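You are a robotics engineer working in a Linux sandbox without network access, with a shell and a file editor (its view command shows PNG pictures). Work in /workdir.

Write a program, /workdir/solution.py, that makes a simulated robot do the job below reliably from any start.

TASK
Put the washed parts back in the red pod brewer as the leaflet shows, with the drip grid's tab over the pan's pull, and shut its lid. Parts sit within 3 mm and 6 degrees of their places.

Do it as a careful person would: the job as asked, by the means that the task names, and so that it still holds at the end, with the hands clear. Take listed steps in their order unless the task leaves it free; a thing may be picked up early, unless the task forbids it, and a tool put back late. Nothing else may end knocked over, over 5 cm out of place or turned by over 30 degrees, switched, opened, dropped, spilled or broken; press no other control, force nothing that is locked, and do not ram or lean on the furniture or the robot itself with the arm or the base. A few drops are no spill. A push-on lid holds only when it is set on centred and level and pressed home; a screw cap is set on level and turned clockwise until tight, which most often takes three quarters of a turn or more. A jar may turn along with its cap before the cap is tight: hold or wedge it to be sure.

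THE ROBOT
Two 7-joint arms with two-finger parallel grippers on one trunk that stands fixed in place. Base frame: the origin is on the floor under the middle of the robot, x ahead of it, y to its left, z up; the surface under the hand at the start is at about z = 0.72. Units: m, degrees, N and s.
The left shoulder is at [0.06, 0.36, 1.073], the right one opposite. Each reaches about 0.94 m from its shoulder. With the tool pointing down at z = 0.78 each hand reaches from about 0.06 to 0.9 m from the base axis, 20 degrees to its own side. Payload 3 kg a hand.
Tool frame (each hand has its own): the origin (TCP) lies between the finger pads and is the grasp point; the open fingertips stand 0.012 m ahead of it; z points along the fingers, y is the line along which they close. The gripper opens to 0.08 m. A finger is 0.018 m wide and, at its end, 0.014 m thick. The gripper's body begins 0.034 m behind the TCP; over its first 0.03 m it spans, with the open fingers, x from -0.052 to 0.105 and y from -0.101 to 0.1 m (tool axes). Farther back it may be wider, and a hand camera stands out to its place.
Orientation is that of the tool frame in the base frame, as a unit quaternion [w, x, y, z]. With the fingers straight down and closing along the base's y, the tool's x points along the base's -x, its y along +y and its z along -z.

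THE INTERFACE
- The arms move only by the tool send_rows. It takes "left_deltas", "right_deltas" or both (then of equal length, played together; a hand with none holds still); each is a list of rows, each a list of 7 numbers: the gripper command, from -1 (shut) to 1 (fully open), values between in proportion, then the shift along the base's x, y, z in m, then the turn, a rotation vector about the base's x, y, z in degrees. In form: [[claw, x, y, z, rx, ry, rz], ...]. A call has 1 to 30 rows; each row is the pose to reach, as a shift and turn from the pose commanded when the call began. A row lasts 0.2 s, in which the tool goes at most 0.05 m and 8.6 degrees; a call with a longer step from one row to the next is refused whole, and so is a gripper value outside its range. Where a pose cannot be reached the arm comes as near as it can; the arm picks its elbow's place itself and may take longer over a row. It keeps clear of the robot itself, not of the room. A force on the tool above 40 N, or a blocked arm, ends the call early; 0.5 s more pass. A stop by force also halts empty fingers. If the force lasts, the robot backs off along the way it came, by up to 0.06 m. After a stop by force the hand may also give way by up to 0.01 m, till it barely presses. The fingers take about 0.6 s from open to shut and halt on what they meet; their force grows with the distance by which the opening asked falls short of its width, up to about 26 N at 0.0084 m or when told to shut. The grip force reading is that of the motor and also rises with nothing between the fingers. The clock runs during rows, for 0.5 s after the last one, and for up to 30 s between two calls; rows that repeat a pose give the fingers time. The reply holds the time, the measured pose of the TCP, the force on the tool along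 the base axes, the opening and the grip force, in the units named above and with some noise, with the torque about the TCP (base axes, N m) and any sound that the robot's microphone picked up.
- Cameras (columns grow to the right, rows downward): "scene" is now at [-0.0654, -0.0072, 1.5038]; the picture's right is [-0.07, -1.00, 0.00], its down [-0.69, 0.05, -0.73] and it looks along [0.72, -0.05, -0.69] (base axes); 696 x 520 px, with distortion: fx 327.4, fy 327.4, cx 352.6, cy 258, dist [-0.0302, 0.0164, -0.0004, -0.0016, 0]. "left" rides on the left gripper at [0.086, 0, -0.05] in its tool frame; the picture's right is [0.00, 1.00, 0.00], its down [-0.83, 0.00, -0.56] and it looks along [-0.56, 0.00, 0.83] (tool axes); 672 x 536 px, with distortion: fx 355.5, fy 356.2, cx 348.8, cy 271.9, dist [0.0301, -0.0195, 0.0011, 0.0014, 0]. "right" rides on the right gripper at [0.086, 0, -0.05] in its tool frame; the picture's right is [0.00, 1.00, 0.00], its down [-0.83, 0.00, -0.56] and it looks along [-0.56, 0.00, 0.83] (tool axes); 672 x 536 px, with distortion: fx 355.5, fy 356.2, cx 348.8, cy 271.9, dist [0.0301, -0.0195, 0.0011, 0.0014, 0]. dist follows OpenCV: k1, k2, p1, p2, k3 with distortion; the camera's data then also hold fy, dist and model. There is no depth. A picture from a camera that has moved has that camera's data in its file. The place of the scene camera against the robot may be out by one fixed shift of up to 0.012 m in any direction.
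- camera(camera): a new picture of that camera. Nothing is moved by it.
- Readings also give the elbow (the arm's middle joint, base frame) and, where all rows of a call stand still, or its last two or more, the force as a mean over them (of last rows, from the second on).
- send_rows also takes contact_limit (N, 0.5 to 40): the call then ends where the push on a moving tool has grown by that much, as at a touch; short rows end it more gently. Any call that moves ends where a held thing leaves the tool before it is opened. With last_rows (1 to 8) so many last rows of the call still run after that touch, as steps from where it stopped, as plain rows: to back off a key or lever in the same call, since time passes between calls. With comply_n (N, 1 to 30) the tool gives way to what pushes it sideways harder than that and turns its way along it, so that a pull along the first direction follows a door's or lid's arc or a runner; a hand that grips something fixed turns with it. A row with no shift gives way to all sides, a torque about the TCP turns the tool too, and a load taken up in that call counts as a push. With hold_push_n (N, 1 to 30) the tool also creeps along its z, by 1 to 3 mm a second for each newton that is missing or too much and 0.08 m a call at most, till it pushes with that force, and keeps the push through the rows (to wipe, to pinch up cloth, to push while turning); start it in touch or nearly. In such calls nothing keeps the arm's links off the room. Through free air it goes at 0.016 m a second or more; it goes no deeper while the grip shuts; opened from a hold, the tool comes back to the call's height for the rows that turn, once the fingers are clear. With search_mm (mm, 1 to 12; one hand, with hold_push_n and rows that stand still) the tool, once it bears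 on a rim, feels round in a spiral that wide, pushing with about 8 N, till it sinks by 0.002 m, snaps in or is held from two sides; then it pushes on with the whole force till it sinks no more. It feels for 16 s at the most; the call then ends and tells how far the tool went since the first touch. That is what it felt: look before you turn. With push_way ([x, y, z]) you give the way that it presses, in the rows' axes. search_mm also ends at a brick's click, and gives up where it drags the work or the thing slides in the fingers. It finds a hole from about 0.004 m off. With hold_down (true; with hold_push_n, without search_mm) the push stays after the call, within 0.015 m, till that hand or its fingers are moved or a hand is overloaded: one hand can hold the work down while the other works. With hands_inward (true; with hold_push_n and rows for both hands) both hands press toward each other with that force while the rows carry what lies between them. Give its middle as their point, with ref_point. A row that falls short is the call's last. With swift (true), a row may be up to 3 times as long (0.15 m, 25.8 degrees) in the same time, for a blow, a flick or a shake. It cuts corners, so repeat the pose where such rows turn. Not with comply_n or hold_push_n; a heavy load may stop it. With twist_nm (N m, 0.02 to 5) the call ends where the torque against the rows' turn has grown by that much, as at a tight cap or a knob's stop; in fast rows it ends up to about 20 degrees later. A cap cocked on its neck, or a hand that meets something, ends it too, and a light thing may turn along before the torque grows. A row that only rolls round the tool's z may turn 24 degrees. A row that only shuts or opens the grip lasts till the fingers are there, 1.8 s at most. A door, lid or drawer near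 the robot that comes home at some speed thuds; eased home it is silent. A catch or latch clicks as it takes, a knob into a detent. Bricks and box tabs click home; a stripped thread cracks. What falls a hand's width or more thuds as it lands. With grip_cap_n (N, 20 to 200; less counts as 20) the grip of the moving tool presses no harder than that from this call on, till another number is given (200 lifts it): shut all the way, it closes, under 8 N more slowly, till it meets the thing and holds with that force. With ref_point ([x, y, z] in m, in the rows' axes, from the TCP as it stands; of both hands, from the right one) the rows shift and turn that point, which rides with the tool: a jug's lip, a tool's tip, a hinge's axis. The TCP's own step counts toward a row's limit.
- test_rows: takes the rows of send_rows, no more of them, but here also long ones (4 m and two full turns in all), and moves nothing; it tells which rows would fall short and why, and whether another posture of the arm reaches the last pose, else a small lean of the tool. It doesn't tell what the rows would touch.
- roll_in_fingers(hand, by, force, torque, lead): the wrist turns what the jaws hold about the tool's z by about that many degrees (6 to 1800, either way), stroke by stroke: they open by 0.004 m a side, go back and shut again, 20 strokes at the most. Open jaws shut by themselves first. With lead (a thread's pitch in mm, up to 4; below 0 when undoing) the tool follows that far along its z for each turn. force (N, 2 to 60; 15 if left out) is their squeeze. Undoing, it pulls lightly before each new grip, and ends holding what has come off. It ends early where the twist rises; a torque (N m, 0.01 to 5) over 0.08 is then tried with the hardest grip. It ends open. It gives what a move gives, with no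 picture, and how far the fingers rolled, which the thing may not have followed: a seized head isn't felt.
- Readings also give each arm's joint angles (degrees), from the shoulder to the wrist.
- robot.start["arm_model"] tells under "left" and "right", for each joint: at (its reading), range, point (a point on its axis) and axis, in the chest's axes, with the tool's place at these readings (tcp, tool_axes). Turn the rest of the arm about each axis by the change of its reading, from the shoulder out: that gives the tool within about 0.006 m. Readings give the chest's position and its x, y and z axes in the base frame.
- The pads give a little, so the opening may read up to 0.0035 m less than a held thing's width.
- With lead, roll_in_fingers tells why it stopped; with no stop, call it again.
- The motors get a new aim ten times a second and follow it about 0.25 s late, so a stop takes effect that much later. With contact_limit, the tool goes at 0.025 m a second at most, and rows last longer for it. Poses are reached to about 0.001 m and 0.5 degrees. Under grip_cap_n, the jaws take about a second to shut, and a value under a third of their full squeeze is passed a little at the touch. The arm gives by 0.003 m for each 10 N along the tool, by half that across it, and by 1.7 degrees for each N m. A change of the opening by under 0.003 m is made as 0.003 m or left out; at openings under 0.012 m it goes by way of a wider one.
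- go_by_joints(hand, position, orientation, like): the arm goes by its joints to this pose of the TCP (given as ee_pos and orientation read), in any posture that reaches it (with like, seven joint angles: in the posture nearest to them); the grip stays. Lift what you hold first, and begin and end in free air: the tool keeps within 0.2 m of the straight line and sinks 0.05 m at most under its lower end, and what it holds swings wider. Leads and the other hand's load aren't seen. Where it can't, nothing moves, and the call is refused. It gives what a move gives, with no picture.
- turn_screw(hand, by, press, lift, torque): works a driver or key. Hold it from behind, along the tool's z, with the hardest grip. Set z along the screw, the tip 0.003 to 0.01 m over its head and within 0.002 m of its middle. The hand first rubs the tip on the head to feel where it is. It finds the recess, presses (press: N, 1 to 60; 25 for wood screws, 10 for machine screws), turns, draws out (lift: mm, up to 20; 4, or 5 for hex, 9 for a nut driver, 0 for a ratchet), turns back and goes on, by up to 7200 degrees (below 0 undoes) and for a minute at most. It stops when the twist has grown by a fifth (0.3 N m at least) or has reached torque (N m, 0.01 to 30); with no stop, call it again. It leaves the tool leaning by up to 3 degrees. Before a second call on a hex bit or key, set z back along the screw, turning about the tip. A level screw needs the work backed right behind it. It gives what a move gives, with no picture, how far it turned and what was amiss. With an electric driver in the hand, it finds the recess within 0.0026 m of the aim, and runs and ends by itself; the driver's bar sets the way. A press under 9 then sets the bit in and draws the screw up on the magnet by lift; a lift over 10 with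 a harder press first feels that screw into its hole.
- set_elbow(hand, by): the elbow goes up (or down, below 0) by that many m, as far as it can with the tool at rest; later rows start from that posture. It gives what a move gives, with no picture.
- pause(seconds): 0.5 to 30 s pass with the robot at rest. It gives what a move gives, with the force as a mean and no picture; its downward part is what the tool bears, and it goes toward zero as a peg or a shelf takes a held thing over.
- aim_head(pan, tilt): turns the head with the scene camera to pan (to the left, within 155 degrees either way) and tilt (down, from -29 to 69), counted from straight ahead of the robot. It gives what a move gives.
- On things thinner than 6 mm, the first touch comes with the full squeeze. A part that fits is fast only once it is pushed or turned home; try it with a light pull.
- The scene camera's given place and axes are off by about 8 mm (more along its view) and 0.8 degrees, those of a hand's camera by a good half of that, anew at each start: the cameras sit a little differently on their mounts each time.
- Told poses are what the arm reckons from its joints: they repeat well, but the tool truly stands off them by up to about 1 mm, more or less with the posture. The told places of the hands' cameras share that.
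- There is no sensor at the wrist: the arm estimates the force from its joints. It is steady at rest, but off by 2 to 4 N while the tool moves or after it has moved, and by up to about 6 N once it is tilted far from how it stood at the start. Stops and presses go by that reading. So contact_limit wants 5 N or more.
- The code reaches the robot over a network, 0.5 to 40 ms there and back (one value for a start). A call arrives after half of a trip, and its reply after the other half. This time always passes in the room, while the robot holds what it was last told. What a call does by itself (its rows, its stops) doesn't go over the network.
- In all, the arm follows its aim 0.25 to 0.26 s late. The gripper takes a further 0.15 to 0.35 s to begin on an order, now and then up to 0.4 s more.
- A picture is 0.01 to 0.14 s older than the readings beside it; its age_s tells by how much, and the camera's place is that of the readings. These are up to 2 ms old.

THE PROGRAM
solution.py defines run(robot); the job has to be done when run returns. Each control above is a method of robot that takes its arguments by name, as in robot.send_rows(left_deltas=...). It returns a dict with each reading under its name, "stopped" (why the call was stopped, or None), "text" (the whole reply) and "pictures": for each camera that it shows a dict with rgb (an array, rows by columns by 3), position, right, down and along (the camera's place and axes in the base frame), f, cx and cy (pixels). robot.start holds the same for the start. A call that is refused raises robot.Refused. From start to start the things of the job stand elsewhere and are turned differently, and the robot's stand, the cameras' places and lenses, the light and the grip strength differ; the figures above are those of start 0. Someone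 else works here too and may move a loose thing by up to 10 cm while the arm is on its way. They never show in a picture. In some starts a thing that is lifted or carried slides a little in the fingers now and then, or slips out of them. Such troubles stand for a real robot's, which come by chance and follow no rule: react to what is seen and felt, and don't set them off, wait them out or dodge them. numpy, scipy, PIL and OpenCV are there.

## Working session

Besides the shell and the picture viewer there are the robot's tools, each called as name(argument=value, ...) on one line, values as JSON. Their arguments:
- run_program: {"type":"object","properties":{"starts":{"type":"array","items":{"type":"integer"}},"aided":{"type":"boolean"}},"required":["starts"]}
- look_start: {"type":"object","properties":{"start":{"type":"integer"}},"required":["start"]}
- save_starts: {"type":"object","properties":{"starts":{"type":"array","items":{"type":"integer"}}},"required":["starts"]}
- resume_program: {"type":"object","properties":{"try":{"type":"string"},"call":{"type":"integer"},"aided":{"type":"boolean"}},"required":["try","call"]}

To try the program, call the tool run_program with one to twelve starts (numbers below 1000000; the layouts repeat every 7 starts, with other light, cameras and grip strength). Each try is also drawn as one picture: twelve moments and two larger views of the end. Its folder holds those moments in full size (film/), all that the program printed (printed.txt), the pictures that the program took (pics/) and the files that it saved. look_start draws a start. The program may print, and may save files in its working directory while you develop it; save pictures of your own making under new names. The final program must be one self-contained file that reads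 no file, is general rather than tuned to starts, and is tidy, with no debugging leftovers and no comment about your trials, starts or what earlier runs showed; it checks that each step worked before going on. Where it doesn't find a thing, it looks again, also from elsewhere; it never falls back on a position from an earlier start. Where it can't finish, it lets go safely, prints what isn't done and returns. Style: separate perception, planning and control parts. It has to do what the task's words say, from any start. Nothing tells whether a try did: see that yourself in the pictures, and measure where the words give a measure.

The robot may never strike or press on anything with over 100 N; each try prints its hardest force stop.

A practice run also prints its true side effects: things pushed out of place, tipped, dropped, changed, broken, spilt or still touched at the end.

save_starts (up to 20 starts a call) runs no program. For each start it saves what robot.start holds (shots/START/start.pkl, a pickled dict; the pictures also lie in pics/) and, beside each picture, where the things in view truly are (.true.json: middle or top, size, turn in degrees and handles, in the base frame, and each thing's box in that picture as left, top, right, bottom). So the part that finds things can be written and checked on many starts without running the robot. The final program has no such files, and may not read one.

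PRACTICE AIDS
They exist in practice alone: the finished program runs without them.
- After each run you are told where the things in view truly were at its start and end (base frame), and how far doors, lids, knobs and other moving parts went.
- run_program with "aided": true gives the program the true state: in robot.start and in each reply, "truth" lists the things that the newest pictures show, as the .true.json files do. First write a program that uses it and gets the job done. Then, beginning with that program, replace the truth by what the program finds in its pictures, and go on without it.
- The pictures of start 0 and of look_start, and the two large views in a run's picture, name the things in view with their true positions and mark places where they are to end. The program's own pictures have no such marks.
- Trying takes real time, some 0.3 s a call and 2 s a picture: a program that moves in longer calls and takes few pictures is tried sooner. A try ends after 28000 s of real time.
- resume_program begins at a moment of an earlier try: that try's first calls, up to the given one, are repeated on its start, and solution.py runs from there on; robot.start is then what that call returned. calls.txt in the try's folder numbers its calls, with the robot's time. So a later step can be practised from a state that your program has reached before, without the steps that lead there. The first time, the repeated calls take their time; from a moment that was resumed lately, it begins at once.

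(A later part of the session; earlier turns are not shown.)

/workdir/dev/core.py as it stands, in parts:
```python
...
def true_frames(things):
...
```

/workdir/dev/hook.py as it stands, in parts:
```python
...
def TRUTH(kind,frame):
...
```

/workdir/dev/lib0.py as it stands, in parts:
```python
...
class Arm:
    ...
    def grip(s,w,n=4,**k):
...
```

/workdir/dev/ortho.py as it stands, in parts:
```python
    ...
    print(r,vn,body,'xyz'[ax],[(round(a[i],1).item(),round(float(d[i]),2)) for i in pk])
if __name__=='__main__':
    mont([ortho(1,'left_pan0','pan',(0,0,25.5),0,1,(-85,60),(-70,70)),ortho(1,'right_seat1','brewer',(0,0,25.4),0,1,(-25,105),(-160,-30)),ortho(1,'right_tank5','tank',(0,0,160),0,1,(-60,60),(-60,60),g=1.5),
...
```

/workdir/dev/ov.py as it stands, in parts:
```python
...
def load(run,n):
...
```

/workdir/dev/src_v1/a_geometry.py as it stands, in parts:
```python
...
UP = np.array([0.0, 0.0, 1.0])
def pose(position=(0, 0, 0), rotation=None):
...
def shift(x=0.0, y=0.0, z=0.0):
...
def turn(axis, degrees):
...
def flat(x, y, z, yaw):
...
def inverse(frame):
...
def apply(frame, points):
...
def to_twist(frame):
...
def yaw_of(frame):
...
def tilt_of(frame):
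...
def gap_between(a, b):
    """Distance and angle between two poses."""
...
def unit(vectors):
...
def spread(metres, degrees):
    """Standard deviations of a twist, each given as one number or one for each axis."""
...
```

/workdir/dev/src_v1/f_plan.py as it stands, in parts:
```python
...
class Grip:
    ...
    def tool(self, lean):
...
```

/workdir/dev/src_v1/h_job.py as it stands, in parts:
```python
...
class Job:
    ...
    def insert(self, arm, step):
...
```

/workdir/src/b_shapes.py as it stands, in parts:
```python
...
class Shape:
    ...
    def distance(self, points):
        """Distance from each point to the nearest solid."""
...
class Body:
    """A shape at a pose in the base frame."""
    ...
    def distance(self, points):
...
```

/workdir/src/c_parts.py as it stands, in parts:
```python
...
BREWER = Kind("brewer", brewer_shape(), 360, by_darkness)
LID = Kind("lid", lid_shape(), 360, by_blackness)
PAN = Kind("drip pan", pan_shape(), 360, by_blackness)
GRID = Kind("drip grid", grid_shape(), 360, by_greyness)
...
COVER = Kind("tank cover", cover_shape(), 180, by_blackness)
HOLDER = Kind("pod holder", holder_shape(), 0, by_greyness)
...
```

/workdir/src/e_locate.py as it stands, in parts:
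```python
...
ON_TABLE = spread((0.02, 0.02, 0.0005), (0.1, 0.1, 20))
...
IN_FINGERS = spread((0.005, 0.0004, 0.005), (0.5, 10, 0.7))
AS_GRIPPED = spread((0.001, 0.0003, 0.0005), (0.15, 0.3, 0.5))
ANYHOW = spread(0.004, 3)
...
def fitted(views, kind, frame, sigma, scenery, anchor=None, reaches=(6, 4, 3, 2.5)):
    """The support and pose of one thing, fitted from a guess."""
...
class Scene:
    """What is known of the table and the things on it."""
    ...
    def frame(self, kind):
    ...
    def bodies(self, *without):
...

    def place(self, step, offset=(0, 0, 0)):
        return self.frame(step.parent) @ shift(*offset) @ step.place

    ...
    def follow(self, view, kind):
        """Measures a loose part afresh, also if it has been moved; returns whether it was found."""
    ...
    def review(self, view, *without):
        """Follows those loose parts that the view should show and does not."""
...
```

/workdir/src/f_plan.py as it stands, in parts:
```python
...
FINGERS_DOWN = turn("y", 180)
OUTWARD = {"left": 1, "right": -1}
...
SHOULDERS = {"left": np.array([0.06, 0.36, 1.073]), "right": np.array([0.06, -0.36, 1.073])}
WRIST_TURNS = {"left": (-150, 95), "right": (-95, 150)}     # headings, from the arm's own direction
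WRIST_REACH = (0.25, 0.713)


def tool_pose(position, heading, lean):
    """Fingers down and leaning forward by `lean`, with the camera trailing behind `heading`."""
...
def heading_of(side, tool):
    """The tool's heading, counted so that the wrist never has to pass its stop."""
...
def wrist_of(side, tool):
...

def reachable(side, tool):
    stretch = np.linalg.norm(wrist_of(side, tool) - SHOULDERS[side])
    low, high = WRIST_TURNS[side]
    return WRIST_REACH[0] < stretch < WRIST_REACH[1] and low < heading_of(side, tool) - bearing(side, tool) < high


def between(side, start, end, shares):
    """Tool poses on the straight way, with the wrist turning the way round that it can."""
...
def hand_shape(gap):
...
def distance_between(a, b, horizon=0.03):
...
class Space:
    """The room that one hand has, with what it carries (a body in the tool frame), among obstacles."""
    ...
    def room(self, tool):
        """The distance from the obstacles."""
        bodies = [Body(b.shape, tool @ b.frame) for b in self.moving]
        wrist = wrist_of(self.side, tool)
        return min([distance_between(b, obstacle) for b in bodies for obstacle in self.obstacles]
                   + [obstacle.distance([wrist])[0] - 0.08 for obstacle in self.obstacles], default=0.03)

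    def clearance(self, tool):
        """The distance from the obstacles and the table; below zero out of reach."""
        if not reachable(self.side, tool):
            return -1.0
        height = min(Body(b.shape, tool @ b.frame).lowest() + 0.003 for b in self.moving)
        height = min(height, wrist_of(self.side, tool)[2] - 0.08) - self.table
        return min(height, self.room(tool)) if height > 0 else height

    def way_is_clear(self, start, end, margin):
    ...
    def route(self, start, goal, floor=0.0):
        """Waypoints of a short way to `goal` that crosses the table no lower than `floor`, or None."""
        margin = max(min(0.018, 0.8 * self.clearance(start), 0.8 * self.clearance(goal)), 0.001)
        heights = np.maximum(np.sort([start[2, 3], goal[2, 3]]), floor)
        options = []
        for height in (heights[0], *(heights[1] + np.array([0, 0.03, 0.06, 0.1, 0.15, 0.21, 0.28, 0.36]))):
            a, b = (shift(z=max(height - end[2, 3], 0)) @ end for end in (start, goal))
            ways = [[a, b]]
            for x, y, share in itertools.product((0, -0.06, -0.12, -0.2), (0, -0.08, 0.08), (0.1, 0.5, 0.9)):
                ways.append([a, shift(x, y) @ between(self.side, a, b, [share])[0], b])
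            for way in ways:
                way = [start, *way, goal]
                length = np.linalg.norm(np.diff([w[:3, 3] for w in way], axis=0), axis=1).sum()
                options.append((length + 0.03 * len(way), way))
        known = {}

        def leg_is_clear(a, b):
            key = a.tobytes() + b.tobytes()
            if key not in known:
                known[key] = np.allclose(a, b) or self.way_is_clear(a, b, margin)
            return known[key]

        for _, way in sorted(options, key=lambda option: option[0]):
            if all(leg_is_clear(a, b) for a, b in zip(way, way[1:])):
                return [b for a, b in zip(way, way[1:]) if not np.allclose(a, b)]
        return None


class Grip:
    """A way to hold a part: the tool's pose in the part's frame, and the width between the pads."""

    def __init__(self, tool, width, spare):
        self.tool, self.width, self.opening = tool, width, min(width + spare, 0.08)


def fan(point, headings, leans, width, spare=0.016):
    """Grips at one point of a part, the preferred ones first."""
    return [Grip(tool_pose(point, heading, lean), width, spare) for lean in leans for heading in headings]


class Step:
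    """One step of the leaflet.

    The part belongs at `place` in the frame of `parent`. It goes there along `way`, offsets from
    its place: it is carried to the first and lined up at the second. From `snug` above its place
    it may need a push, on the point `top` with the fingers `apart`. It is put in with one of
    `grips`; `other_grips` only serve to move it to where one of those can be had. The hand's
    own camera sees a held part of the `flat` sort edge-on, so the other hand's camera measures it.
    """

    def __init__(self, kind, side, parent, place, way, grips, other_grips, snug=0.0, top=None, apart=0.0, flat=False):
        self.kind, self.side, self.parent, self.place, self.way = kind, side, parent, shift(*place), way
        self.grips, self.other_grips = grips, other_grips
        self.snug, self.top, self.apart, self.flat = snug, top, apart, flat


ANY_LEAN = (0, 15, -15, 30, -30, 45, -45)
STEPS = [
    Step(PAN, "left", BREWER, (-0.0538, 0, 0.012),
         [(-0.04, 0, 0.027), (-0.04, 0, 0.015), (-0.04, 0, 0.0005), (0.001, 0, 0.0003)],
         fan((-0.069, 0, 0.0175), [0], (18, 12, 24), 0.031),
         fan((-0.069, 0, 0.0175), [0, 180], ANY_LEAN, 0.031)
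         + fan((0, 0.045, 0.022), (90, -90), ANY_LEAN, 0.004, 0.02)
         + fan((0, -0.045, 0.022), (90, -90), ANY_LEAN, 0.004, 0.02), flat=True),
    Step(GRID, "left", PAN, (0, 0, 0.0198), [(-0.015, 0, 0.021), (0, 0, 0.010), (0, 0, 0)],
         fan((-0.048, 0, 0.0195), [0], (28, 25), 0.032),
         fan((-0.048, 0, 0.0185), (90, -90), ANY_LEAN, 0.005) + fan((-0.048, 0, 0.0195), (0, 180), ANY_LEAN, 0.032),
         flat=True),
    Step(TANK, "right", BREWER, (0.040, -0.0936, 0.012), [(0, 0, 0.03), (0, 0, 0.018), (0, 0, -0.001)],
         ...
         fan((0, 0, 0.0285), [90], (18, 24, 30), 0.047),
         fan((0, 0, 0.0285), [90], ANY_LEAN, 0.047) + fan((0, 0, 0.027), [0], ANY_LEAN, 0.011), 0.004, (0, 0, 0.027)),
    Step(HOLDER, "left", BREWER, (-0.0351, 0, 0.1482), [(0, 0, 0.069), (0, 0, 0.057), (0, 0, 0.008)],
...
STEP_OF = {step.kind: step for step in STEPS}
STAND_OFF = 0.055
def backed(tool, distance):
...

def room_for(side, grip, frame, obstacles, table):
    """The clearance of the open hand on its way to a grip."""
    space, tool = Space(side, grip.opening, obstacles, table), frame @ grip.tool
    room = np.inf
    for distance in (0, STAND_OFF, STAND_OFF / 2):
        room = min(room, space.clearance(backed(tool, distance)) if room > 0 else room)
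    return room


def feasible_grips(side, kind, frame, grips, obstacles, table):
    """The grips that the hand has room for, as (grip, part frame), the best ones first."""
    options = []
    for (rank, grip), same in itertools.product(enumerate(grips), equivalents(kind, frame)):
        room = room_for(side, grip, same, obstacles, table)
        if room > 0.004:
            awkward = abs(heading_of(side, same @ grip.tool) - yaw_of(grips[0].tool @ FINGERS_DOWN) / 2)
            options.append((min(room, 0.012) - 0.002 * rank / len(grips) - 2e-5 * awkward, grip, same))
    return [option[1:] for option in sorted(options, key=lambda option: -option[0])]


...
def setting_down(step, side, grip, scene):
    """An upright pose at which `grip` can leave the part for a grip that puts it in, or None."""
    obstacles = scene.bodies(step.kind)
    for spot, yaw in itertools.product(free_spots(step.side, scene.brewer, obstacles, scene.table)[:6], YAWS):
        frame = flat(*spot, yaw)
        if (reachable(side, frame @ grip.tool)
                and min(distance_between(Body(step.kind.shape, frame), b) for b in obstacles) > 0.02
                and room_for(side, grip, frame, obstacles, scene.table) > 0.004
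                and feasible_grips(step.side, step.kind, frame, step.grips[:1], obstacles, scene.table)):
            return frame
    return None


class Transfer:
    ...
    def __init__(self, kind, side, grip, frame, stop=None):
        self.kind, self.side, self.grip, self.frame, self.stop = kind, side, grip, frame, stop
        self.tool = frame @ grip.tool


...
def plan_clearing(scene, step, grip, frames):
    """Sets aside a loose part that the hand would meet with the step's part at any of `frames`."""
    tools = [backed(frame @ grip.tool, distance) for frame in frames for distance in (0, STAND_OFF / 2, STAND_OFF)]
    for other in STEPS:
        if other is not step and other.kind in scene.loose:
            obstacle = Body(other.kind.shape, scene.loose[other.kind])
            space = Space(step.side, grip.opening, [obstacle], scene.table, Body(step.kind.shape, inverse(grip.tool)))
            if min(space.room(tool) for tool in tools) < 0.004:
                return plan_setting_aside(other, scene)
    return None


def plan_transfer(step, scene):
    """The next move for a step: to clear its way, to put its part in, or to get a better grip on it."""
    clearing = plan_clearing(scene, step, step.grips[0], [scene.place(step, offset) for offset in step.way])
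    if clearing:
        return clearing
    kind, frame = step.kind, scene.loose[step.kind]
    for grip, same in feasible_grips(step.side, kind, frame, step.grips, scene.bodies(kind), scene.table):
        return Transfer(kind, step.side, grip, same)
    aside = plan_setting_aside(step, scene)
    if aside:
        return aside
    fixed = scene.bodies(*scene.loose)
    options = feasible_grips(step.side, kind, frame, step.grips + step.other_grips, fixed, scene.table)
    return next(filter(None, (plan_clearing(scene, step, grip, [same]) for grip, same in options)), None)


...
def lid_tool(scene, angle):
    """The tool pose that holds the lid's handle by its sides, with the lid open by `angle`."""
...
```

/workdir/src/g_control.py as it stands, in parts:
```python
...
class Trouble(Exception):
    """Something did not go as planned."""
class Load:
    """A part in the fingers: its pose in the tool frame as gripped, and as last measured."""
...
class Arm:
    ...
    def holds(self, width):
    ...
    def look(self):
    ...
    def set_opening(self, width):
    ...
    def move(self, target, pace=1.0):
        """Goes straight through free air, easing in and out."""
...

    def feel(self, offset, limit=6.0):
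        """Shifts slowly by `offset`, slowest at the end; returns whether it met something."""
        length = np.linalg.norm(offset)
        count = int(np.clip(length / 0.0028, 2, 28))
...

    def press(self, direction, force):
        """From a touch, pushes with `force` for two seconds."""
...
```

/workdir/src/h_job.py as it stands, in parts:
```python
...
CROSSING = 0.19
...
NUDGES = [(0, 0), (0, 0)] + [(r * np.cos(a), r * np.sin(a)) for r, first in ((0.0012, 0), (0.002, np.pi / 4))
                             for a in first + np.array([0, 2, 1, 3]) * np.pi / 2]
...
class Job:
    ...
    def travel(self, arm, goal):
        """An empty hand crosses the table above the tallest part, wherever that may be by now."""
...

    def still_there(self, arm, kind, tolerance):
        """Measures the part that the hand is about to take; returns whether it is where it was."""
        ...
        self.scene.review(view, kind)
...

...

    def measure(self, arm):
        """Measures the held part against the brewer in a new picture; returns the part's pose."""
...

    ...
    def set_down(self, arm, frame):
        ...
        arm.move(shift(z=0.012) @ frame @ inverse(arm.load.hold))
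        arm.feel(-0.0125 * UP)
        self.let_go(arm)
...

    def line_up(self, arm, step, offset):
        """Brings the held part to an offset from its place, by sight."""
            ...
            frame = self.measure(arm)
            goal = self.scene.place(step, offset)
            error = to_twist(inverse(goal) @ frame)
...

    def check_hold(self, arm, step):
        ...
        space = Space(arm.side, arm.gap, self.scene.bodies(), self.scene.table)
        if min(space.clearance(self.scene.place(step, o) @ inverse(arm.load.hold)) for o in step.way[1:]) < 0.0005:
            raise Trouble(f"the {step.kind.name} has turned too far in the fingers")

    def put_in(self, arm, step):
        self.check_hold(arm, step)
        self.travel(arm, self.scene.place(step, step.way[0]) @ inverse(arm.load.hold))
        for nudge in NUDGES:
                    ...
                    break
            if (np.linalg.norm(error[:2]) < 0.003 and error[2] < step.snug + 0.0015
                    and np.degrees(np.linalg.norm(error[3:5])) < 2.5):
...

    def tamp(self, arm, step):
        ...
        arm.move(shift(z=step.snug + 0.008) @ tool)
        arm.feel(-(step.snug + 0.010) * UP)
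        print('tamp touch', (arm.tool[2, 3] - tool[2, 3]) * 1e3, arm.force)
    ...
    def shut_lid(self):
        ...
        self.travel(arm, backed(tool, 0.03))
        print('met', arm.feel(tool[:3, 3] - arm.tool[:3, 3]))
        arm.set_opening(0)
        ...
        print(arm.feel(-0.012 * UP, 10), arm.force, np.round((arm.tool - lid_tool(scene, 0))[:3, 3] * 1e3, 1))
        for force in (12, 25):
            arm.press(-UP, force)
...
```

View /workdir/dev/m.png

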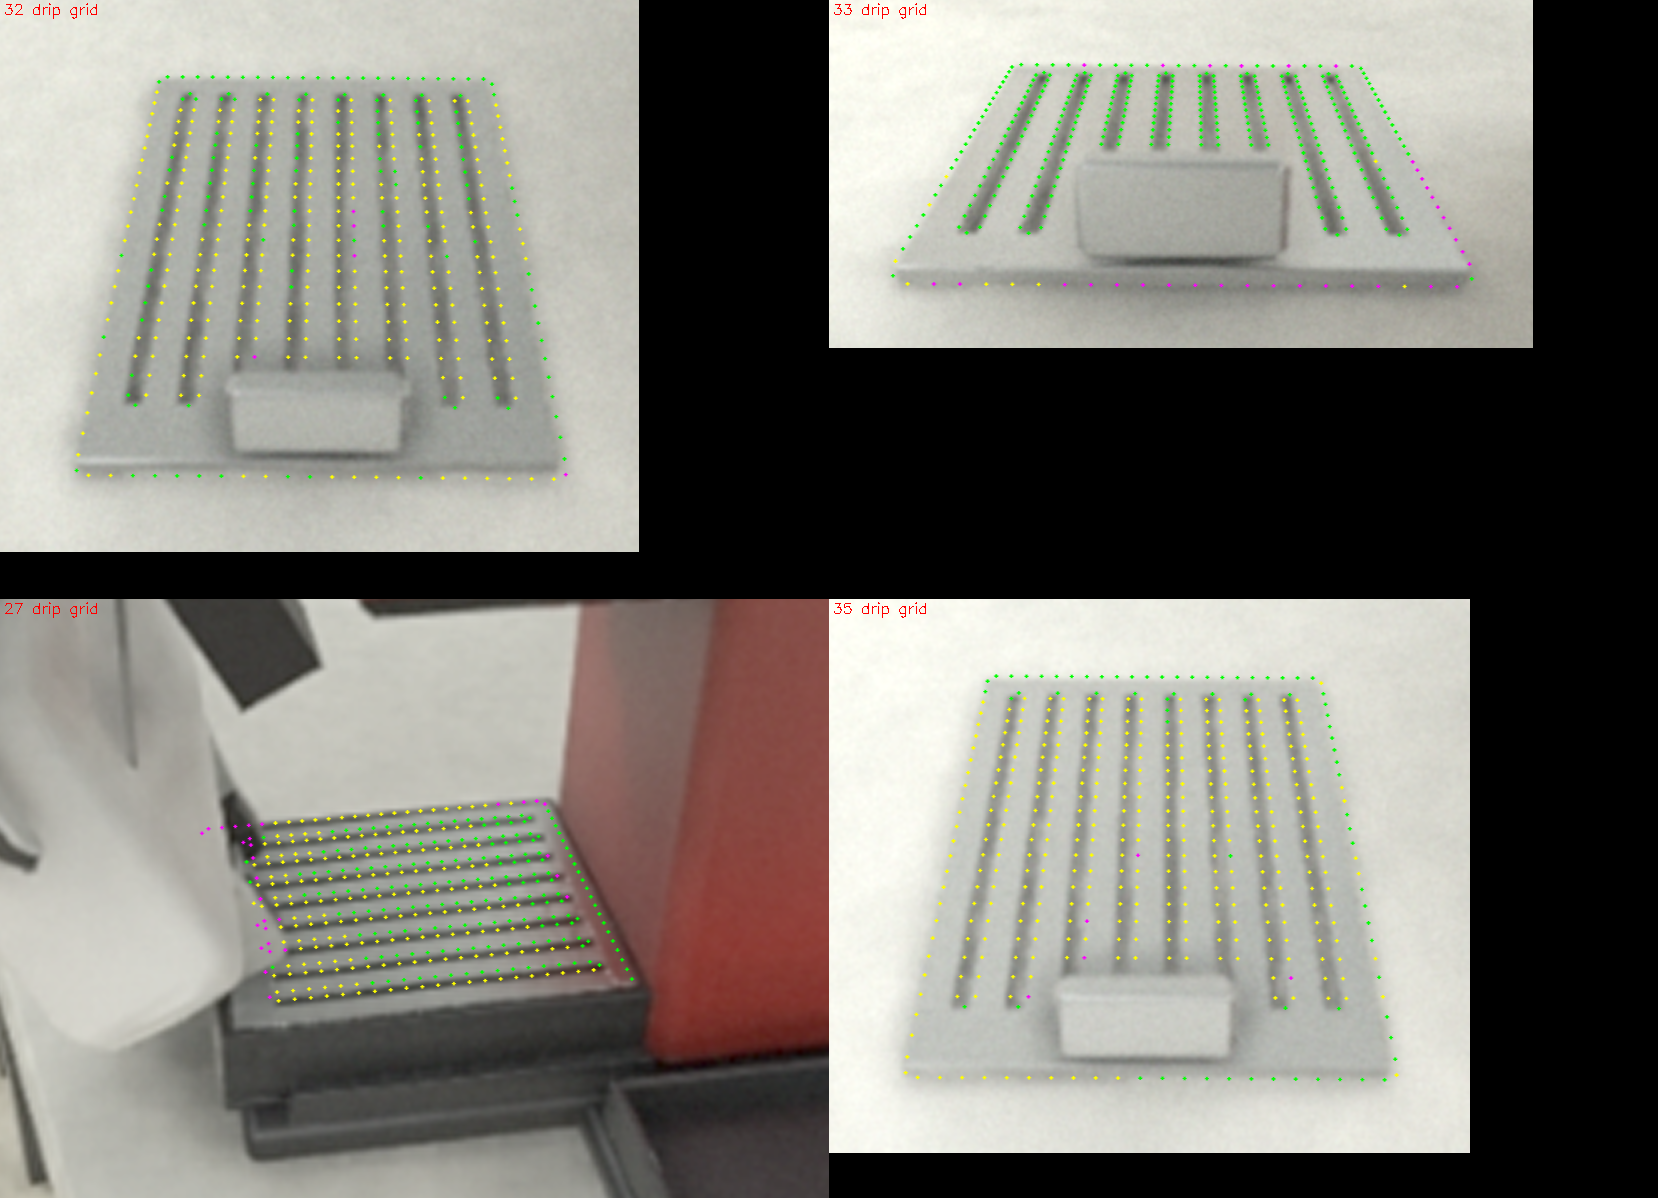

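View /workdir/runs/017_start4/film.png

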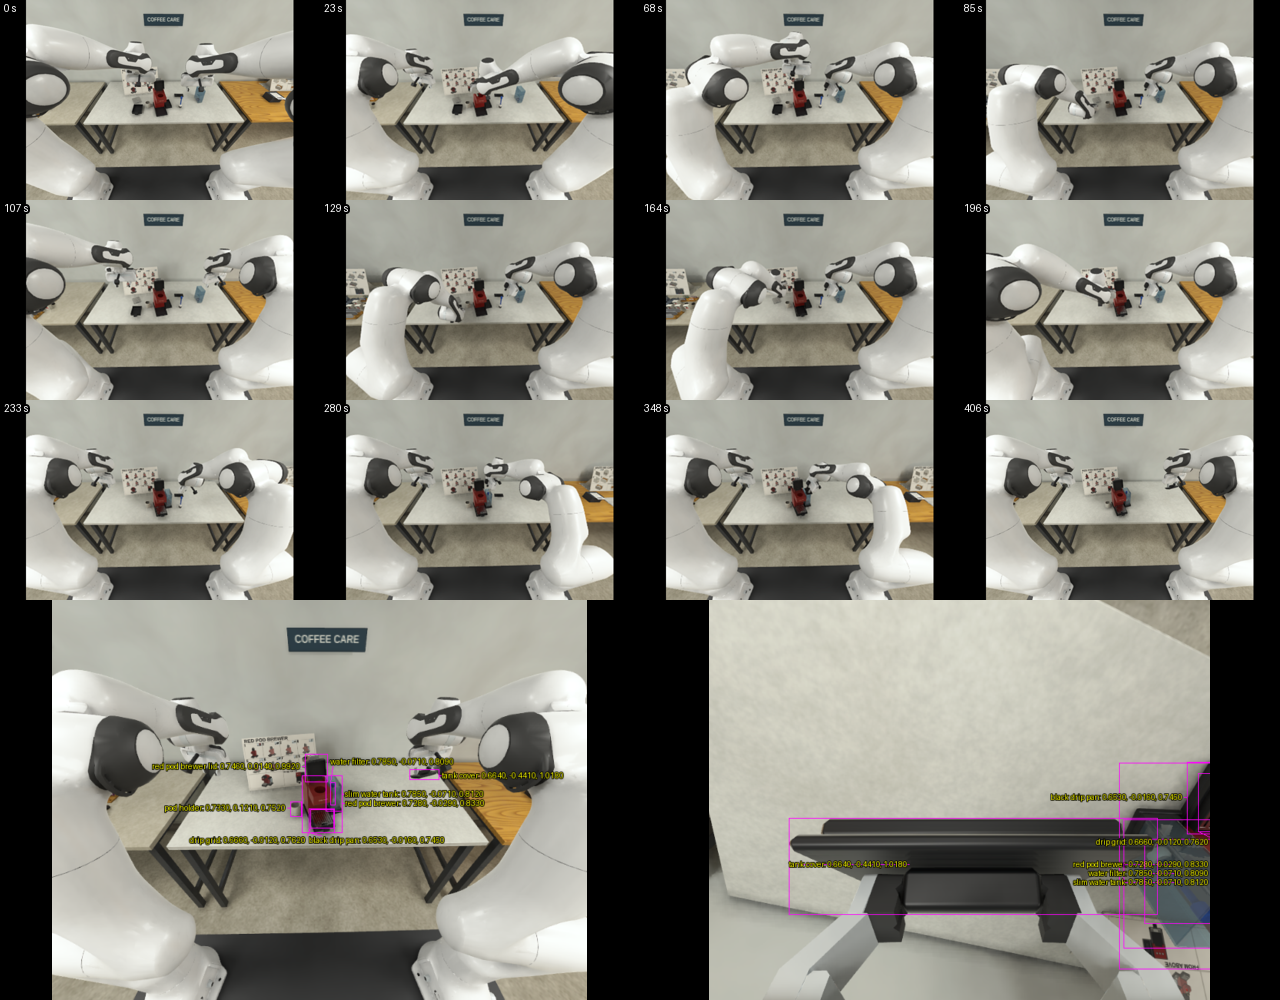

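```bash
cd /workdir && cat > dev/t1.py <<'E'
import sys; sys.path.insert(0,'/workdir/dev')
from ov import *
br=flat(.7,0,.72,0); B=Body(BREWER.shape,br); pan=Body(PAN.shape,br@STEP_OF[PAN].place); pl=pan.frame@STEP_OF[GRID].place
for gx,gz in ((-.048,.0195),(-.052,.0195),(-.054,.0215),(-.048,.023)):
  print(gx,gz)
  for lean in (20,25,28,31,34,37,40):
    g=tool_pose((gx,0,gz),0,lean); H=hand_shape(.032)
    h=Body(H,pl@g); pts=apply(h.frame,H.balls[0]); d=B.distance(pts)-H.balls[1]; i=d.argmin(); d2=pan.distance(pts)-H.balls[1]
    low=apply(g,H.balls[0]); j=(low[:,2]-H.balls[1]).argmin()
    cam=low[H.balls[0][:,0]>.05]
    print(' ',lean,'brewer %.1f'%(1e3*distance_between(h,B)),H.balls[0][i]*1e3,'pan %.1f'%(1e3*distance_between(h,pan)),'lowest %.1f'%(1e3*(low[j,2]-H.balls[1][j])),H.balls[0][j]*1e3,'cam %.1f'%(cam[:,2].min()*1e3))
E
python3 dev/t1.py
```

```text
-0.048 0.0195
  20 brewer 4.6 [-52.   -18.   -81.67] pan 0.0 lowest 5.1 [ 9.  19.5 12. ] cam 30.2
  25 brewer 11.6 [-52. -18. -75.] pan 0.8 lowest 4.8 [ 9.  19.5 12. ] cam 20.0
  28 brewer 15.6 [-52. -18. -75.] pan 1.3 lowest 4.7 [ 9.  19.5 12. ] cam 13.9
  31 brewer 19.0 [-52.   -18.   -61.67] pan 1.8 lowest 4.6 [ 9.  19.5 12. ] cam 7.8
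  34 brewer 22.1 [-52. -18. -55.] pan 2.3 lowest 1.7 [106.  -12.8 -50. ] cam 1.7
  37 brewer 24.3 [ 9.  19.5 12. ] pan 2.8 lowest -4.4 [106.  -12.8 -50. ] cam -4.4
  40 brewer 24.3 [ 9.  19.5 12. ] pan 3.2 lowest -10.3 [106.  -12.8 -50. ] cam -10.3
-0.052 0.0195
  20 brewer 8.4 [-52.   -18.   -81.67] pan 0.2 lowest 5.1 [ 9.  19.5 12. ] cam 30.2
  25 brewer 15.2 [-52. -18. -75.] pan 0.0 lowest 4.8 [ 9.  19.5 12. ] cam 20.0
  28 brewer 19.1 [-52.   -18.   -61.67] pan 0.0 lowest 4.7 [ 9.  19.5 12. ] cam 13.9
  31 brewer 22.4 [-52.   -18.   -61.67] pan 0.0 lowest 4.6 [ 9.  19.5 12. ] cam 7.8
  34 brewer 24.4 [ 9.  19.5 12. ] pan 0.0 lowest 1.7 [106.  -12.8 -50. ] cam 1.7
  37 brewer 24.3 [ 9.  19.5 12. ] pan 0.0 lowest -4.4 [106.  -12.8 -50. ] cam -4.4
  40 brewer 24.3 [ 9.  19.5 12. ] pan 0.2 lowest -10.3 [106.  -12.8 -50. ] cam -10.3
-0.054 0.0215
  20 brewer 9.6 [-52.   -18.   -81.67] pan 2.7 lowest 7.1 [ 9.  19.5 12. ] cam 32.2
  25 brewer 16.2 [-52. -18. -75.] pan 2.2 lowest 6.8 [ 9.  19.5 12. ] cam 22.0
  28 brewer 19.9 [-52.   -18.   -68.33] pan 1.8 lowest 6.7 [ 9.  19.5 12. ] cam 15.9
  31 brewer 23.1 [-52. -18. -55.] pan 1.3 lowest 6.6 [ 9.  19.5 12. ] cam 9.8
  34 brewer 26.0 [-52. -18. -55.] pan 0.9 lowest 3.7 [106.  -12.8 -50. ] cam 3.7
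  37 brewer 26.5 [ 9.  19.5 12. ] pan 0.9 lowest -2.4 [106.  -12.8 -50. ] cam -2.4
  40 brewer 26.4 [ 9.  19.5 12. ] pan 0.9 lowest -8.3 [106.  -12.8 -50. ] cam -8.3
-0.048 0.023
  20 brewer 3.4 [-52.   -18.   -81.67] pan 3.0 lowest 8.6 [ 9.  19.5 12. ] cam 33.7
  25 brewer 10.1 [-52. -18. -75.] pan 3.0 lowest 8.3 [ 9.  19.5 12. ] cam 23.5
  28 brewer 13.9 [-52.   -18.   -61.67] pan 3.3 lowest 8.2 [ 9.  19.5 12. ] cam 17.4
  31 brewer 17.2 [-52.   -18.   -61.67] pan 3.7 lowest 8.1 [ 9.  19.5 12. ] cam 11.3
  34 brewer 20.2 [-52. -18. -55.] pan 4.3 lowest 5.2 [106.  -12.8 -50. ] cam 5.2
  37 brewer 23.0 [-52.   -18.   -48.33] pan 4.9 lowest -0.9 [106.  -12.8 -50. ] cam -0.9
  40 brewer 25.5 [-52.   -18.   -48.33] pan 5.5 lowest -6.8 [106.  -12.8 -50. ] cam -6.8
```

View /workdir/runs/017_start4/film/09_280s.png

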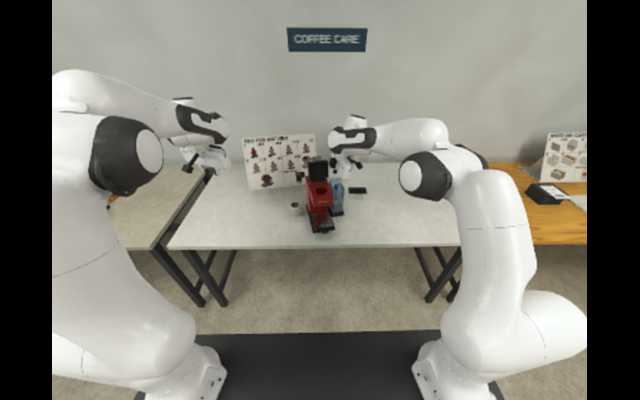

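```bash
cd /workdir && python3 - <<'E'
s=open('src/f_plan.py').read()
s=s.replace('''def reachable(side, tool):''','''def forearm_of(side, tool):
    """Centres and radii of balls that fill the wrist and the forearm, with the elbow up."""
    wrist = wrist_of(side, tool)
    back = SHOULDERS[side] - wrist
    stretch, level = np.linalg.norm(back), unit(np.cross(UP, back))
    cosine = np.clip((FOREARM ** 2 + stretch ** 2 - UPPER_ARM ** 2) / (2 * FOREARM * stretch), -1, 1)
    along = cosine * unit(back) + np.sqrt(1 - cosine ** 2) * unit(np.cross(back, level))
    inward = unit(np.cross(tool[:3, 2], along)) * -OUTWARD[side]
    layout = np.array([(0, 0, 0.07), (0, 0.08, 0.065), (0.09, 0.07, 0.06), (0.18, 0.03, 0.07), (0.28, 0, 0.08)])
    return wrist + layout[:, :2] @ np.array([along, inward]), layout[:, 2]


def reachable(side, tool):''')
s=s.replace("WRIST_REACH = (0.25, 0.713)\n","WRIST_REACH = (0.25, 0.713)\nUPPER_ARM, FOREARM = 0.327, 0.393\n")
s=s.replace('''        wrist = wrist_of(self.side, tool)
        return min([distance_between(b, obstacle) for b in bodies for obstacle in self.obstacles]
                   + [obstacle.distance([wrist])[0] - 0.08 for obstacle in self.obstacles], default=0.03)
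''','''        centres, radii = forearm_of(self.side, tool)
        return min([distance_between(b, obstacle) for b in bodies for obstacle in self.obstacles]
                   + [np.min(obstacle.distance(centres) - radii) for obstacle in self.obstacles], default=0.03)
''')
s=s.replace('''        height = min(height, wrist_of(self.side, tool)[2] - 0.08) - self.table
''','''        centres, radii = forearm_of(self.side, tool)
        height = min(height, np.min(centres[:, 2] - radii)) - self.table
''')
open('src/f_plan.py','w').write(s)
E
cat > dev/t1.py <<'E'
import sys; sys.path.insert(0,'/workdir/dev')
from ov import *
def scene_of(v):
    S=Scene(); S.table=v.d['table']; S.brewer=v.bodies[BREWER].frame
    for k,b in v.bodies.items():
        if k in (BREWER,LID): continue
        if k.name in v.d['seated']: S.seated[k]=inverse(S.brewer)@b.frame
        else: S.loose[k]=b.frame
    return S
if __name__=='__main__':
    print(forearm_of('right',tool_pose((.887,-.227,.795),-2,30))[0],forearm_of('left',tool_pose((.887,.227,.795),-2,30))[0])
    S=scene_of(load('/workdir/runs/017_start4',46))
    sp=Space('right',.06,S.bodies(COVER),S.table)
    for lean in (18,21,24,27,30):
        t=tool_pose((.9131,-.2287,.748),-2,lean); print(lean,[round(sp.clearance(backed(t,d)),4) for d in (0,.03,.055,.08)])
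    r=plan_transfer(STEP_OF[COVER],S); print(r and (r.kind.name,r.side,r.grip.width,heading_of(r.side,r.tool),180-tilt_of(r.tool),r.stop))
    for run,n in (('017_start3',54),('017_start5',61),('014_start0',6)):
        S=scene_of(load('/workdir/runs/'+run,n))
        for st in STEPS:
            later=[x.kind for x in STEPS[STEPS.index(st):]]
            sp=Space(st.side,st.grips[0].opening,S.bodies(*later),S.table)
            t=S.place(st)@st.grips[0].tool; c,r=forearm_of(st.side,t)
            print(run,st.kind.name,round(sp.clearance(t),4),round(min(np.min(o.distance(c)-r) for o in sp.obstacles),3))
    v=load('/workdir/runs/017_start5',53); S=scene_of(v); fr=S.loose.pop(HOLDER); g=STEP_OF[HOLDER].grips[0]
    sp=Space('left',.05,S.bodies(),S.table,Body(HOLDER.shape,inverse(g.tool)))
    t=fr@g.tool; print([round(sp.clearance(shift(z=z)@t),4) for z in np.arange(.02,.3,.02)],sp.clearance(S.place(STEP_OF[HOLDER],(0,0,.069))@g.tool))
E
python3 dev/t1.py
```

```text
[[ 0.71 -0.24  0.93]
 [ 0.69 -0.17  0.92]
 [ 0.61 -0.19  0.97]
 [ 0.55 -0.24  1.02]
 [ 0.47 -0.29  1.07]] [[0.71 0.25 0.93]
 [0.69 0.17 0.92]
 [0.62 0.19 0.97]
 [0.55 0.25 1.02]
 [0.47 0.29 1.07]]
18 [-1.0, -1.0, np.float64(0.0202), np.float64(0.03)]
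21 [-1.0, np.float64(-0.0055), np.float64(0.0108), np.float64(0.0289)]
24 [-1.0, np.float64(-0.0123), np.float64(0.0033), np.float64(0.0234)]
27 [-1.0, np.float64(-0.0153), np.float64(-0.0011), np.float64(0.0184)]
30 [np.float64(-0.0178), np.float64(-0.0133), np.float64(-0.0011), np.float64(0.0171)]
None
017_start3 drip pan 0.0106 0.108
017_start3 drip grid 0.0013 0.113
017_start3 water tank 0.0147 0.089
017_start3 water filter 0.0039 0.048
017_start3 tank cover 0.0077 0.072
017_start3 pod holder 0.0 0.13
017_start5 drip pan 0.0106 0.083
017_start5 drip grid 0.0013 0.087
017_start5 water tank 0.0147 0.067
017_start5 water filter 0.0039 0.027
017_start5 tank cover 0.0077 0.058
017_start5 pod holder 0.0 0.114
014_start0 drip pan 0.0106 0.085
014_start0 drip grid 0.0013 0.089
014_start0 water tank 0.0147 0.068
014_start0 water filter 0.0039 0.029
014_start0 tank cover 0.0077 0.059
014_start0 pod holder 0.0 0.115
[np.float64(0.0154), np.float64(0.0126), np.float64(0.0117), np.float64(0.0116), np.float64(0.0113), np.float64(0.0215), np.float64(0.03), np.float64(0.03), np.float64(0.03), np.float64(0.03), np.float64(0.03), np.float64(0.03), np.float64(0.03), np.float64(0.03)] 0.017499999799884203
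```

```bash
cd /workdir && cp -r src dev/src_v2 && python3 - <<'E'
s=open('src/f_plan.py').read()
old=s[s.index("        margin = max(min(0.018"):s.index("        heights = np.maximum")]
s=s.replace(old,"        wanted = min(0.018, 0.8 * self.clearance(start), 0.8 * self.clearance(goal))\n")
old=s[s.index("        known = {}"):s.index("class Grip:")]
s=s.replace(old,'''        known = {}

        def leg_is_clear(a, b, margin):
            key = a.tobytes(), b.tobytes(), margin
            if key not in known:
                known[key] = np.allclose(a, b) or self.way_is_clear(a, b, margin)
            return known[key]

        options.sort(key=lambda option: option[0])
        for margin, (_, way) in itertools.product(np.maximum(wanted * np.array([1, 0.6, 0.25]), 0.001), options):
            if all(leg_is_clear(a, b, margin) for a, b in zip(way, way[1:])):
                return [b for a, b in zip(way, way[1:]) if not np.allclose(a, b)]
        return None


''')
old=s[s.index("class Grip:"):s.index("class Step:")]
s=s.replace(old,'''class Grip:
    """A way to hold a part: the tool's pose in the part's frame, and the width between the pads.

    A thin wall may be approached askew; it then swings into line as the pads close.
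    """

    def __init__(self, tool, width, spare, skew=0):
        self.tool, self.width, self.skew = tool, width, skew
        self.approach = pose(tool[:3, 3], turn("z", skew)[:3, :3] @ tool[:3, :3])
        self.opening = min(width + spare + 0.028 * np.tan(np.radians(abs(skew))), 0.08)


def fan(point, headings, leans, width, spare=0.016, skews=(0,)):
    """Grips at one point of a part, the preferred ones first."""
    return [Grip(tool_pose(point, heading, lean), width, spare, skew)
            for skew in skews for lean in leans for heading in headings]


''')
s=s.replace('''    its place: it is carried to the first and lined up at the second.''','''    its place, some with a pitch: it is carried to the first and lined up at the second.''')
s=s.replace('''        self.kind, self.side, self.parent, self.place, self.way = kind, side, parent, shift(*place), way
''','''        self.kind, self.side, self.parent, self.place = kind, side, parent, shift(*place)
        self.way = [shift(*offset[:3]) @ turn("y", sum(offset[3:])) for offset in way]
''')
s=s.replace("snug=0.0, top=None, apart=0.0, flat=False):","snug=0.0, top=None, apart=0.0, thin=False):").replace("self.snug, self.top, self.apart, self.flat = snug, top, apart, flat","self.snug, self.top, self.apart, self.thin = snug, top, apart, thin").replace("flat=True","thin=True").replace("of the `flat` sort","that is `thin`")
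s=s.replace('''ANY_LEAN = (0, 15, -15, 30, -30, 45, -45)
''','''ANY_LEAN = (0, 15, -15, 30, -30, 45, -45)
ANY_SKEW = (0, 22, -22, 42, -42)
''')
s=s.replace('''(90, -90), ANY_LEAN, 0.004, 0.02)''','''(90, -90), ANY_LEAN, 0.004, 0.02, ANY_SKEW[:3])''')
s=s.replace('''[(-0.015, 0, 0.021), (0, 0, 0.010), (0, 0, 0)],
         fan((-0.048, 0, 0.0195), [0], (28, 25), 0.032),
         fan((-0.048, 0, 0.0185), (90, -90), ANY_LEAN, 0.005) + fan((-0.048, 0, 0.0195), (0, 180), ANY_LEAN, 0.032),
         thin=True),''','''
         [(-0.018, 0, 0.022, 3.5), (-0.004, 0, 0.014, 3.5), (-0.004, 0, 0.0048, 3.5), (0.0013, 0, 0.0048, 3.5),
          (0.0007, 0, -0.0005)],
         fan((-0.048, 0, 0.021), [0], (28, 25), 0.032),
         fan((-0.048, 0, 0.0185), (90, -90), ANY_LEAN, 0.005, skews=ANY_SKEW)
         + fan((-0.048, 0, 0.0195), (0, 180), ANY_LEAN, 0.032), thin=True),''').replace("(0, 0, 0.0198), \n","(0, 0, 0.0198),\n")
s=s.replace('''fan((0, 0, 0.027), [0], ANY_LEAN, 0.011), 0.004''','''fan((0, 0, 0.0285), [0], ANY_LEAN, 0.011, skews=ANY_SKEW),
         0.004''')
s=s.replace('''def room_for(side, grip, frame, obstacles, table):
    """The clearance of the open hand on its way to a grip."""
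    space, tool = Space(side, grip.opening, obstacles, table), frame @ grip.tool
''','''def room_for(side, grip, tool, obstacles, table):
    """The clearance of the open hand on its way to a grip at `tool`."""
    space = Space(side, grip.opening, obstacles, table)
''')
s=s.replace('''        room = room_for(side, grip, same, obstacles, table)
        if room > 0.004:
            awkward = abs(heading_of(side, same @ grip.tool) - yaw_of(grips[0].tool @ FINGERS_DOWN) / 2)
            options.append((min(room, 0.012) - 0.002 * rank / len(grips) - 2e-5 * awkward, grip, same))
''','''        tool = same @ grip.approach
        room = room_for(side, grip, tool, obstacles, table)
        if grip.skew and room > 0:
            room = min(room, *(distance_between(Body(kind.shape, tool @ inverse(grip.tool)), b) for b in obstacles))
        if room > 0.004:
            awkward = abs(heading_of(side, tool) - yaw_of(grips[0].tool @ FINGERS_DOWN) / 2) + 5 * abs(grip.skew)
            options.append((min(room, 0.012) - 0.002 * rank / len(grips) - 2e-5 * awkward, grip, same))
''')
s=s.replace("room_for(side, grip, frame, obstacles, scene.table) > 0.004","room_for(side, grip, frame @ grip.tool, obstacles, scene.table) > 0.004")
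s=s.replace("self.tool = frame @ grip.tool","self.tool = frame @ grip.approach")
s=s.replace("tools = [backed(frame @ grip.tool, distance)","tools = [backed(frame @ grip.approach, distance)")
s=s.replace("[scene.place(step, offset) for offset in step.way]","[scene.place(step) @ offset for offset in step.way]")
open('src/f_plan.py','w').write(s)

s=open('src/e_locate.py').read()
s=s.replace('''    def place(self, step, offset=(0, 0, 0)):
        return self.frame(step.parent) @ shift(*offset) @ step.place''','''    def place(self, step):
        return self.frame(step.parent) @ step.place''')
s=s.replace("AS_GRIPPED = spread((0.001, 0.0003, 0.0005), (0.15, 0.3, 0.5))","AS_GRIPPED = spread((0.001, 0.0003, 0.0005), (0.15, 0.8, 0.4))")
open('src/e_locate.py','w').write(s)

s=open('src/g_control.py').read()
old=s[s.index("    def feel("):s.index("    def press(")]
s=s.replace(old,'''    def feel(self, target, limit=6.0):
        """Goes slowly to `target`, slowest at the end; returns whether it met something."""
        distance, angle = gap_between(self.tool, target)
        count = int(np.clip(max(distance / 0.0028, angle / 0.8), 2, 28))
        return self.follow(between(self.side, self.tool, target, 1 - np.linspace(1, 0, count + 1)[1:] ** 1.4), limit)

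''')
open('src/g_control.py','w').write(s)

s=open('src/h_job.py').read()
s=s.replace(".flat",".thin")
old=s[s.index("    def still_there("):s.index("    def measure(")]
s=s.replace(old,'''    def sight(self, arm, kind, tolerance):
        """Measures the part that the hand is about to take; returns the view if it is where it was."""
        before, view = self.scene.loose[kind], arm.look()
        self.scene.review(view, kind)
        if not self.scene.follow(view, kind):
            del self.scene.loose[kind]
            raise Trouble(f"the {kind.name} is no longer where it was")
        distance, angle = gap_between(before, self.scene.loose[kind])
        if distance > tolerance or angle > 6:
            raise Trouble(f"the {kind.name} has been moved")
        return view

    # Handling parts

    def pick(self, arm, transfer):
        scene, kind, grip = self.scene, transfer.kind, transfer.grip
        scene.loose[kind] = transfer.frame
        above = backed(transfer.tool, STAND_OFF)
        self.travel(arm, shift(z=max(scene.table + CROSSING - above[2, 3], 0.03)) @ above)
        arm.set_opening(grip.opening)
        views = [self.sight(arm, kind, 0.01)]
        self.travel(arm, backed(scene.loose[kind] @ grip.approach, STAND_OFF))
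        views.append(self.sight(arm, kind, 0.005))
        _, frame = fitted(views, kind, scene.loose[kind], ON_TABLE, scene.bodies(kind), None, (4, 2.5))
        print('joint', np.round(to_twist(inverse(scene.loose[kind]) @ frame) * F, 1), TRUTH(kind, frame))
        tool = frame @ grip.approach
        arm.move(backed(tool, 0.028))
        if arm.feel(tool):
            raise Trouble(f"the fingers met something at the {kind.name}")
        arm.set_opening(0)
        print('gap', arm.gap, grip.width)
        if not arm.holds(grip.width):
            arm.set_opening(grip.opening)
            raise Trouble(f"the fingers missed the {kind.name}")
        del scene.loose[kind]
        miss = inverse(arm.tool) @ tool
        arm.load = Load(kind, grip, shift(y=-miss[1, 3]) @ miss @ inverse(grip.tool))
        arm.move(shift(z=0.02) @ arm.tool, 0.5)

''')
s=s.replace("arm.feel(-0.0125 * UP)","arm.feel(shift(z=-0.0125) @ arm.tool)")
s=s.replace("goal = self.scene.place(step, offset)","goal = self.scene.place(step) @ offset")
old=s[s.index("        if min(space.clearance(self.scene.place(step, o)"):s.index("            raise Trouble(f\"the {step.kind.name} has turned")]
s=s.replace(old,'''        place = shift(z=0.002) @ self.scene.place(step)
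        if min(space.clearance(place @ offset @ inverse(arm.load.hold)) for offset in step.way[1:]) < 0.0003:
''')
old=s[s.index("        self.travel(arm, self.scene.place(step, step.way[0])"):s.index("            if (np.linalg.norm(error[:2]) < 0.003")]
s=s.replace(old,'''        self.travel(arm, self.scene.place(step) @ step.way[0] @ inverse(arm.load.hold))
        for nudge in NUDGES:
            way = [shift(*nudge) @ offset for offset in step.way[1:]]
            self.line_up(arm, step, way[0])
            trail = []
            for offset in way[1:]:
                trail.append(arm.tool)
                met = arm.feel(self.scene.place(step) @ offset @ inverse(arm.load.hold))
                frame = self.measure(arm)
                error = to_twist(inverse(self.scene.place(step)) @ frame)
                print('stage', offset[:3, 3] * 1e3, met, arm.force, np.round(error * F, 1))
                if met and gap_between(frame, self.scene.place(step) @ offset)[0] > 0.0025:
                    break
''')
s=s.replace("arm.feel(-(step.snug + 0.010) * UP)","arm.feel(shift(z=-0.002) @ tool)")
old=s[s.index("        print('met', arm.feel(tool"):s.index("        for force in (12, 25):")]
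s=s.replace(old,'''        print('met', arm.feel(tool))
        arm.set_opening(0)
        print('lid gap', arm.gap, arm.force)
        for a, b, n in ((scene.lid, 55, 25), (55, 8, 24), (8, -1, 24)):
            met = arm.follow([lid_tool(scene, x) for x in np.linspace(a, b, n + 1)[1:]], 25 if b > 0 else 8)
            print('lid', b, met, arm.force, arm.gap, np.round(to_twist(inverse(lid_tool(scene, b)) @ arm.tool) * F, 1))
''')
open('src/h_job.py','w').write(s)
E
cat > dev/t2.py <<'E'
import sys; sys.path.insert(0,'/workdir/dev')
from t1 import *
import time
def show(r): return r and (r.kind.name,r.side,r.grip.width,r.grip.skew,round(heading_of(r.side,r.tool)),round(180-tilt_of(r.tool)),None if r.stop is None else (r.stop[:3,3].round(3),round(yaw_of(r.stop))))
S=scene_of(load('/workdir/runs/017_start4',46)); t=time.time()
print(show(plan_transfer(STEP_OF[COVER],S)),time.time()-t)
for n in range(7):
    T=true_frames(json.load(open(glob.glob(f'/workdir/shots/{n}/pics/*scene.true.json')[0])))
    for f in glob.glob(f'/workdir/shots/{n}/pics/*.true.json'): T.update(true_frames(json.load(open(f))))
    S=Scene(); S.brewer=T.pop(BREWER); S.loose=T; print('layout',n)
    for st in STEPS:
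        for i in range(4):
            t=time.time(); r=plan_transfer(st,S); print('  ',show(r),'%.1f'%(time.time()-t))
            if r is None or r.stop is None: break
            S.loose[r.kind]=r.stop
        del S.loose[st.kind]; S.seated[st.kind]=inverse(S.brewer)@S.place(st)
E
python3 dev/t2.py
```

```text
None 2.065891742706299
layout 0
   ('drip pan', 'left', 0.031, 0, -1, 18, None) 0.1
   ('drip grid', 'left', 0.005, 0, -89, 15, (array([0.7 , 0.29, 0.72]), 0)) 0.9
   ('drip grid', 'left', 0.032, 0, 0, 28, None) 0.1
   ('water tank', 'right', 0.003, 0, 100, 15, None) 0.1
   ('water filter', 'right', 0.02, 0, 41, 15, None) 0.9
   ('tank cover', 'right', 0.047, 0, 18, 18, None) 0.1
   ('pod holder', 'left', 0.051, 0, -41, 15, None) 0.5
layout 1
   ('pod holder', 'left', 0.051, 0, -1, 0, (array([0.81, 0.39, 0.72]), 0)) 2.2
   ('drip pan', 'left', 0.031, 0, 43, 18, None) 0.1
   ('drip grid', 'left', 0.032, 0, -24, 28, None) 0.1
   ('water tank', 'right', 0.003, 0, 87, 15, None) 0.1
   ('water filter', 'right', 0.02, 0, 52, 15, None) 0.9
   ('tank cover', 'right', 0.047, 0, 19, 18, None) 0.1
   ('pod holder', 'left', 0.051, 0, 0, 15, None) 0.5
layout 2
   ('pod holder', 'left', 0.051, 0, -5, 15, (array([0.65, 0.34, 0.72]), 0)) 2.1
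   ('drip pan', 'left', 0.031, 0, -9, 18, None) 0.1
   ('drip grid', 'left', 0.032, 0, 28, 28, None) 0.1
   ('water tank', 'right', 0.003, 0, 71, 15, None) 0.1
   ('water filter', 'right', 0.02, 0, 43, 15, None) 0.9
   ('tank cover', 'right', 0.011, 0, 104, 0, (array([ 0.69, -0.34,  0.72]), 0)) 1.0
   ('tank cover', 'right', 0.047, 0, 90, 18, None) 0.1
   ('pod holder', 'left', 0.051, 0, 0, 15, None) 0.6
layout 3
   ('drip pan', 'left', 0.031, 0, -14, 18, None) 0.1
   ('drip grid', 'left', 0.032, 0, 5, 28, None) 0.1
   ('water tank', 'right', 0.003, 0, 109, 15, None) 0.1
   ('water filter', 'right', 0.02, 0, 39, 15, None) 0.9
   ('tank cover', 'right', 0.047, 0, 5, 30, None) 0.1
   ('pod holder', 'left', 0.051, 0, -11, 15, None) 0.5
layout 4
   ('drip pan', 'left', 0.031, 0, -1, 18, None) 0.1
   ('drip grid', 'left', 0.032, 0, 25, 28, None) 0.1
   ('water tank', 'right', 0.003, 0, 100, 15, None) 0.1
   ('water filter', 'right', 0.02, 0, 51, 15, None) 0.8
   None 2.1
   ('pod holder', 'left', 0.051, 0, -46, 15, None) 0.5
layout 5
   ('drip pan', 'left', 0.031, 0, -14, 18, None) 0.1
   ('drip grid', 'left', 0.005, 0, -73, 15, (array([0.69, 0.29, 0.72]), 0)) 1.0
   ('drip grid', 'left', 0.032, 0, 0, 28, None) 0.1
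   ('water tank', 'right', 0.003, 0, 98, 15, None) 0.1
   ('water filter', 'right', 0.02, 0, 44, 15, None) 0.9
   ('tank cover', 'right', 0.047, 0, -26, 18, None) 0.1
   ('pod holder', 'left', 0.051, 0, -18, 15, None) 0.5
layout 6
   ('drip pan', 'left', 0.031, 0, 5, 18, None) 0.1
   ('drip grid', 'left', 0.032, 0, -4, 28, None) 0.1
   ('water tank', 'right', 0.003, 0, 97, 15, None) 0.1
   ('water filter', 'right', 0.02, 0, 40, 15, None) 0.8
   ('tank cover', 'right', 0.047, 0, -10, 24, None) 0.1
   ('pod holder', 'left', 0.051, 0, -45, 15, None) 0.5
```

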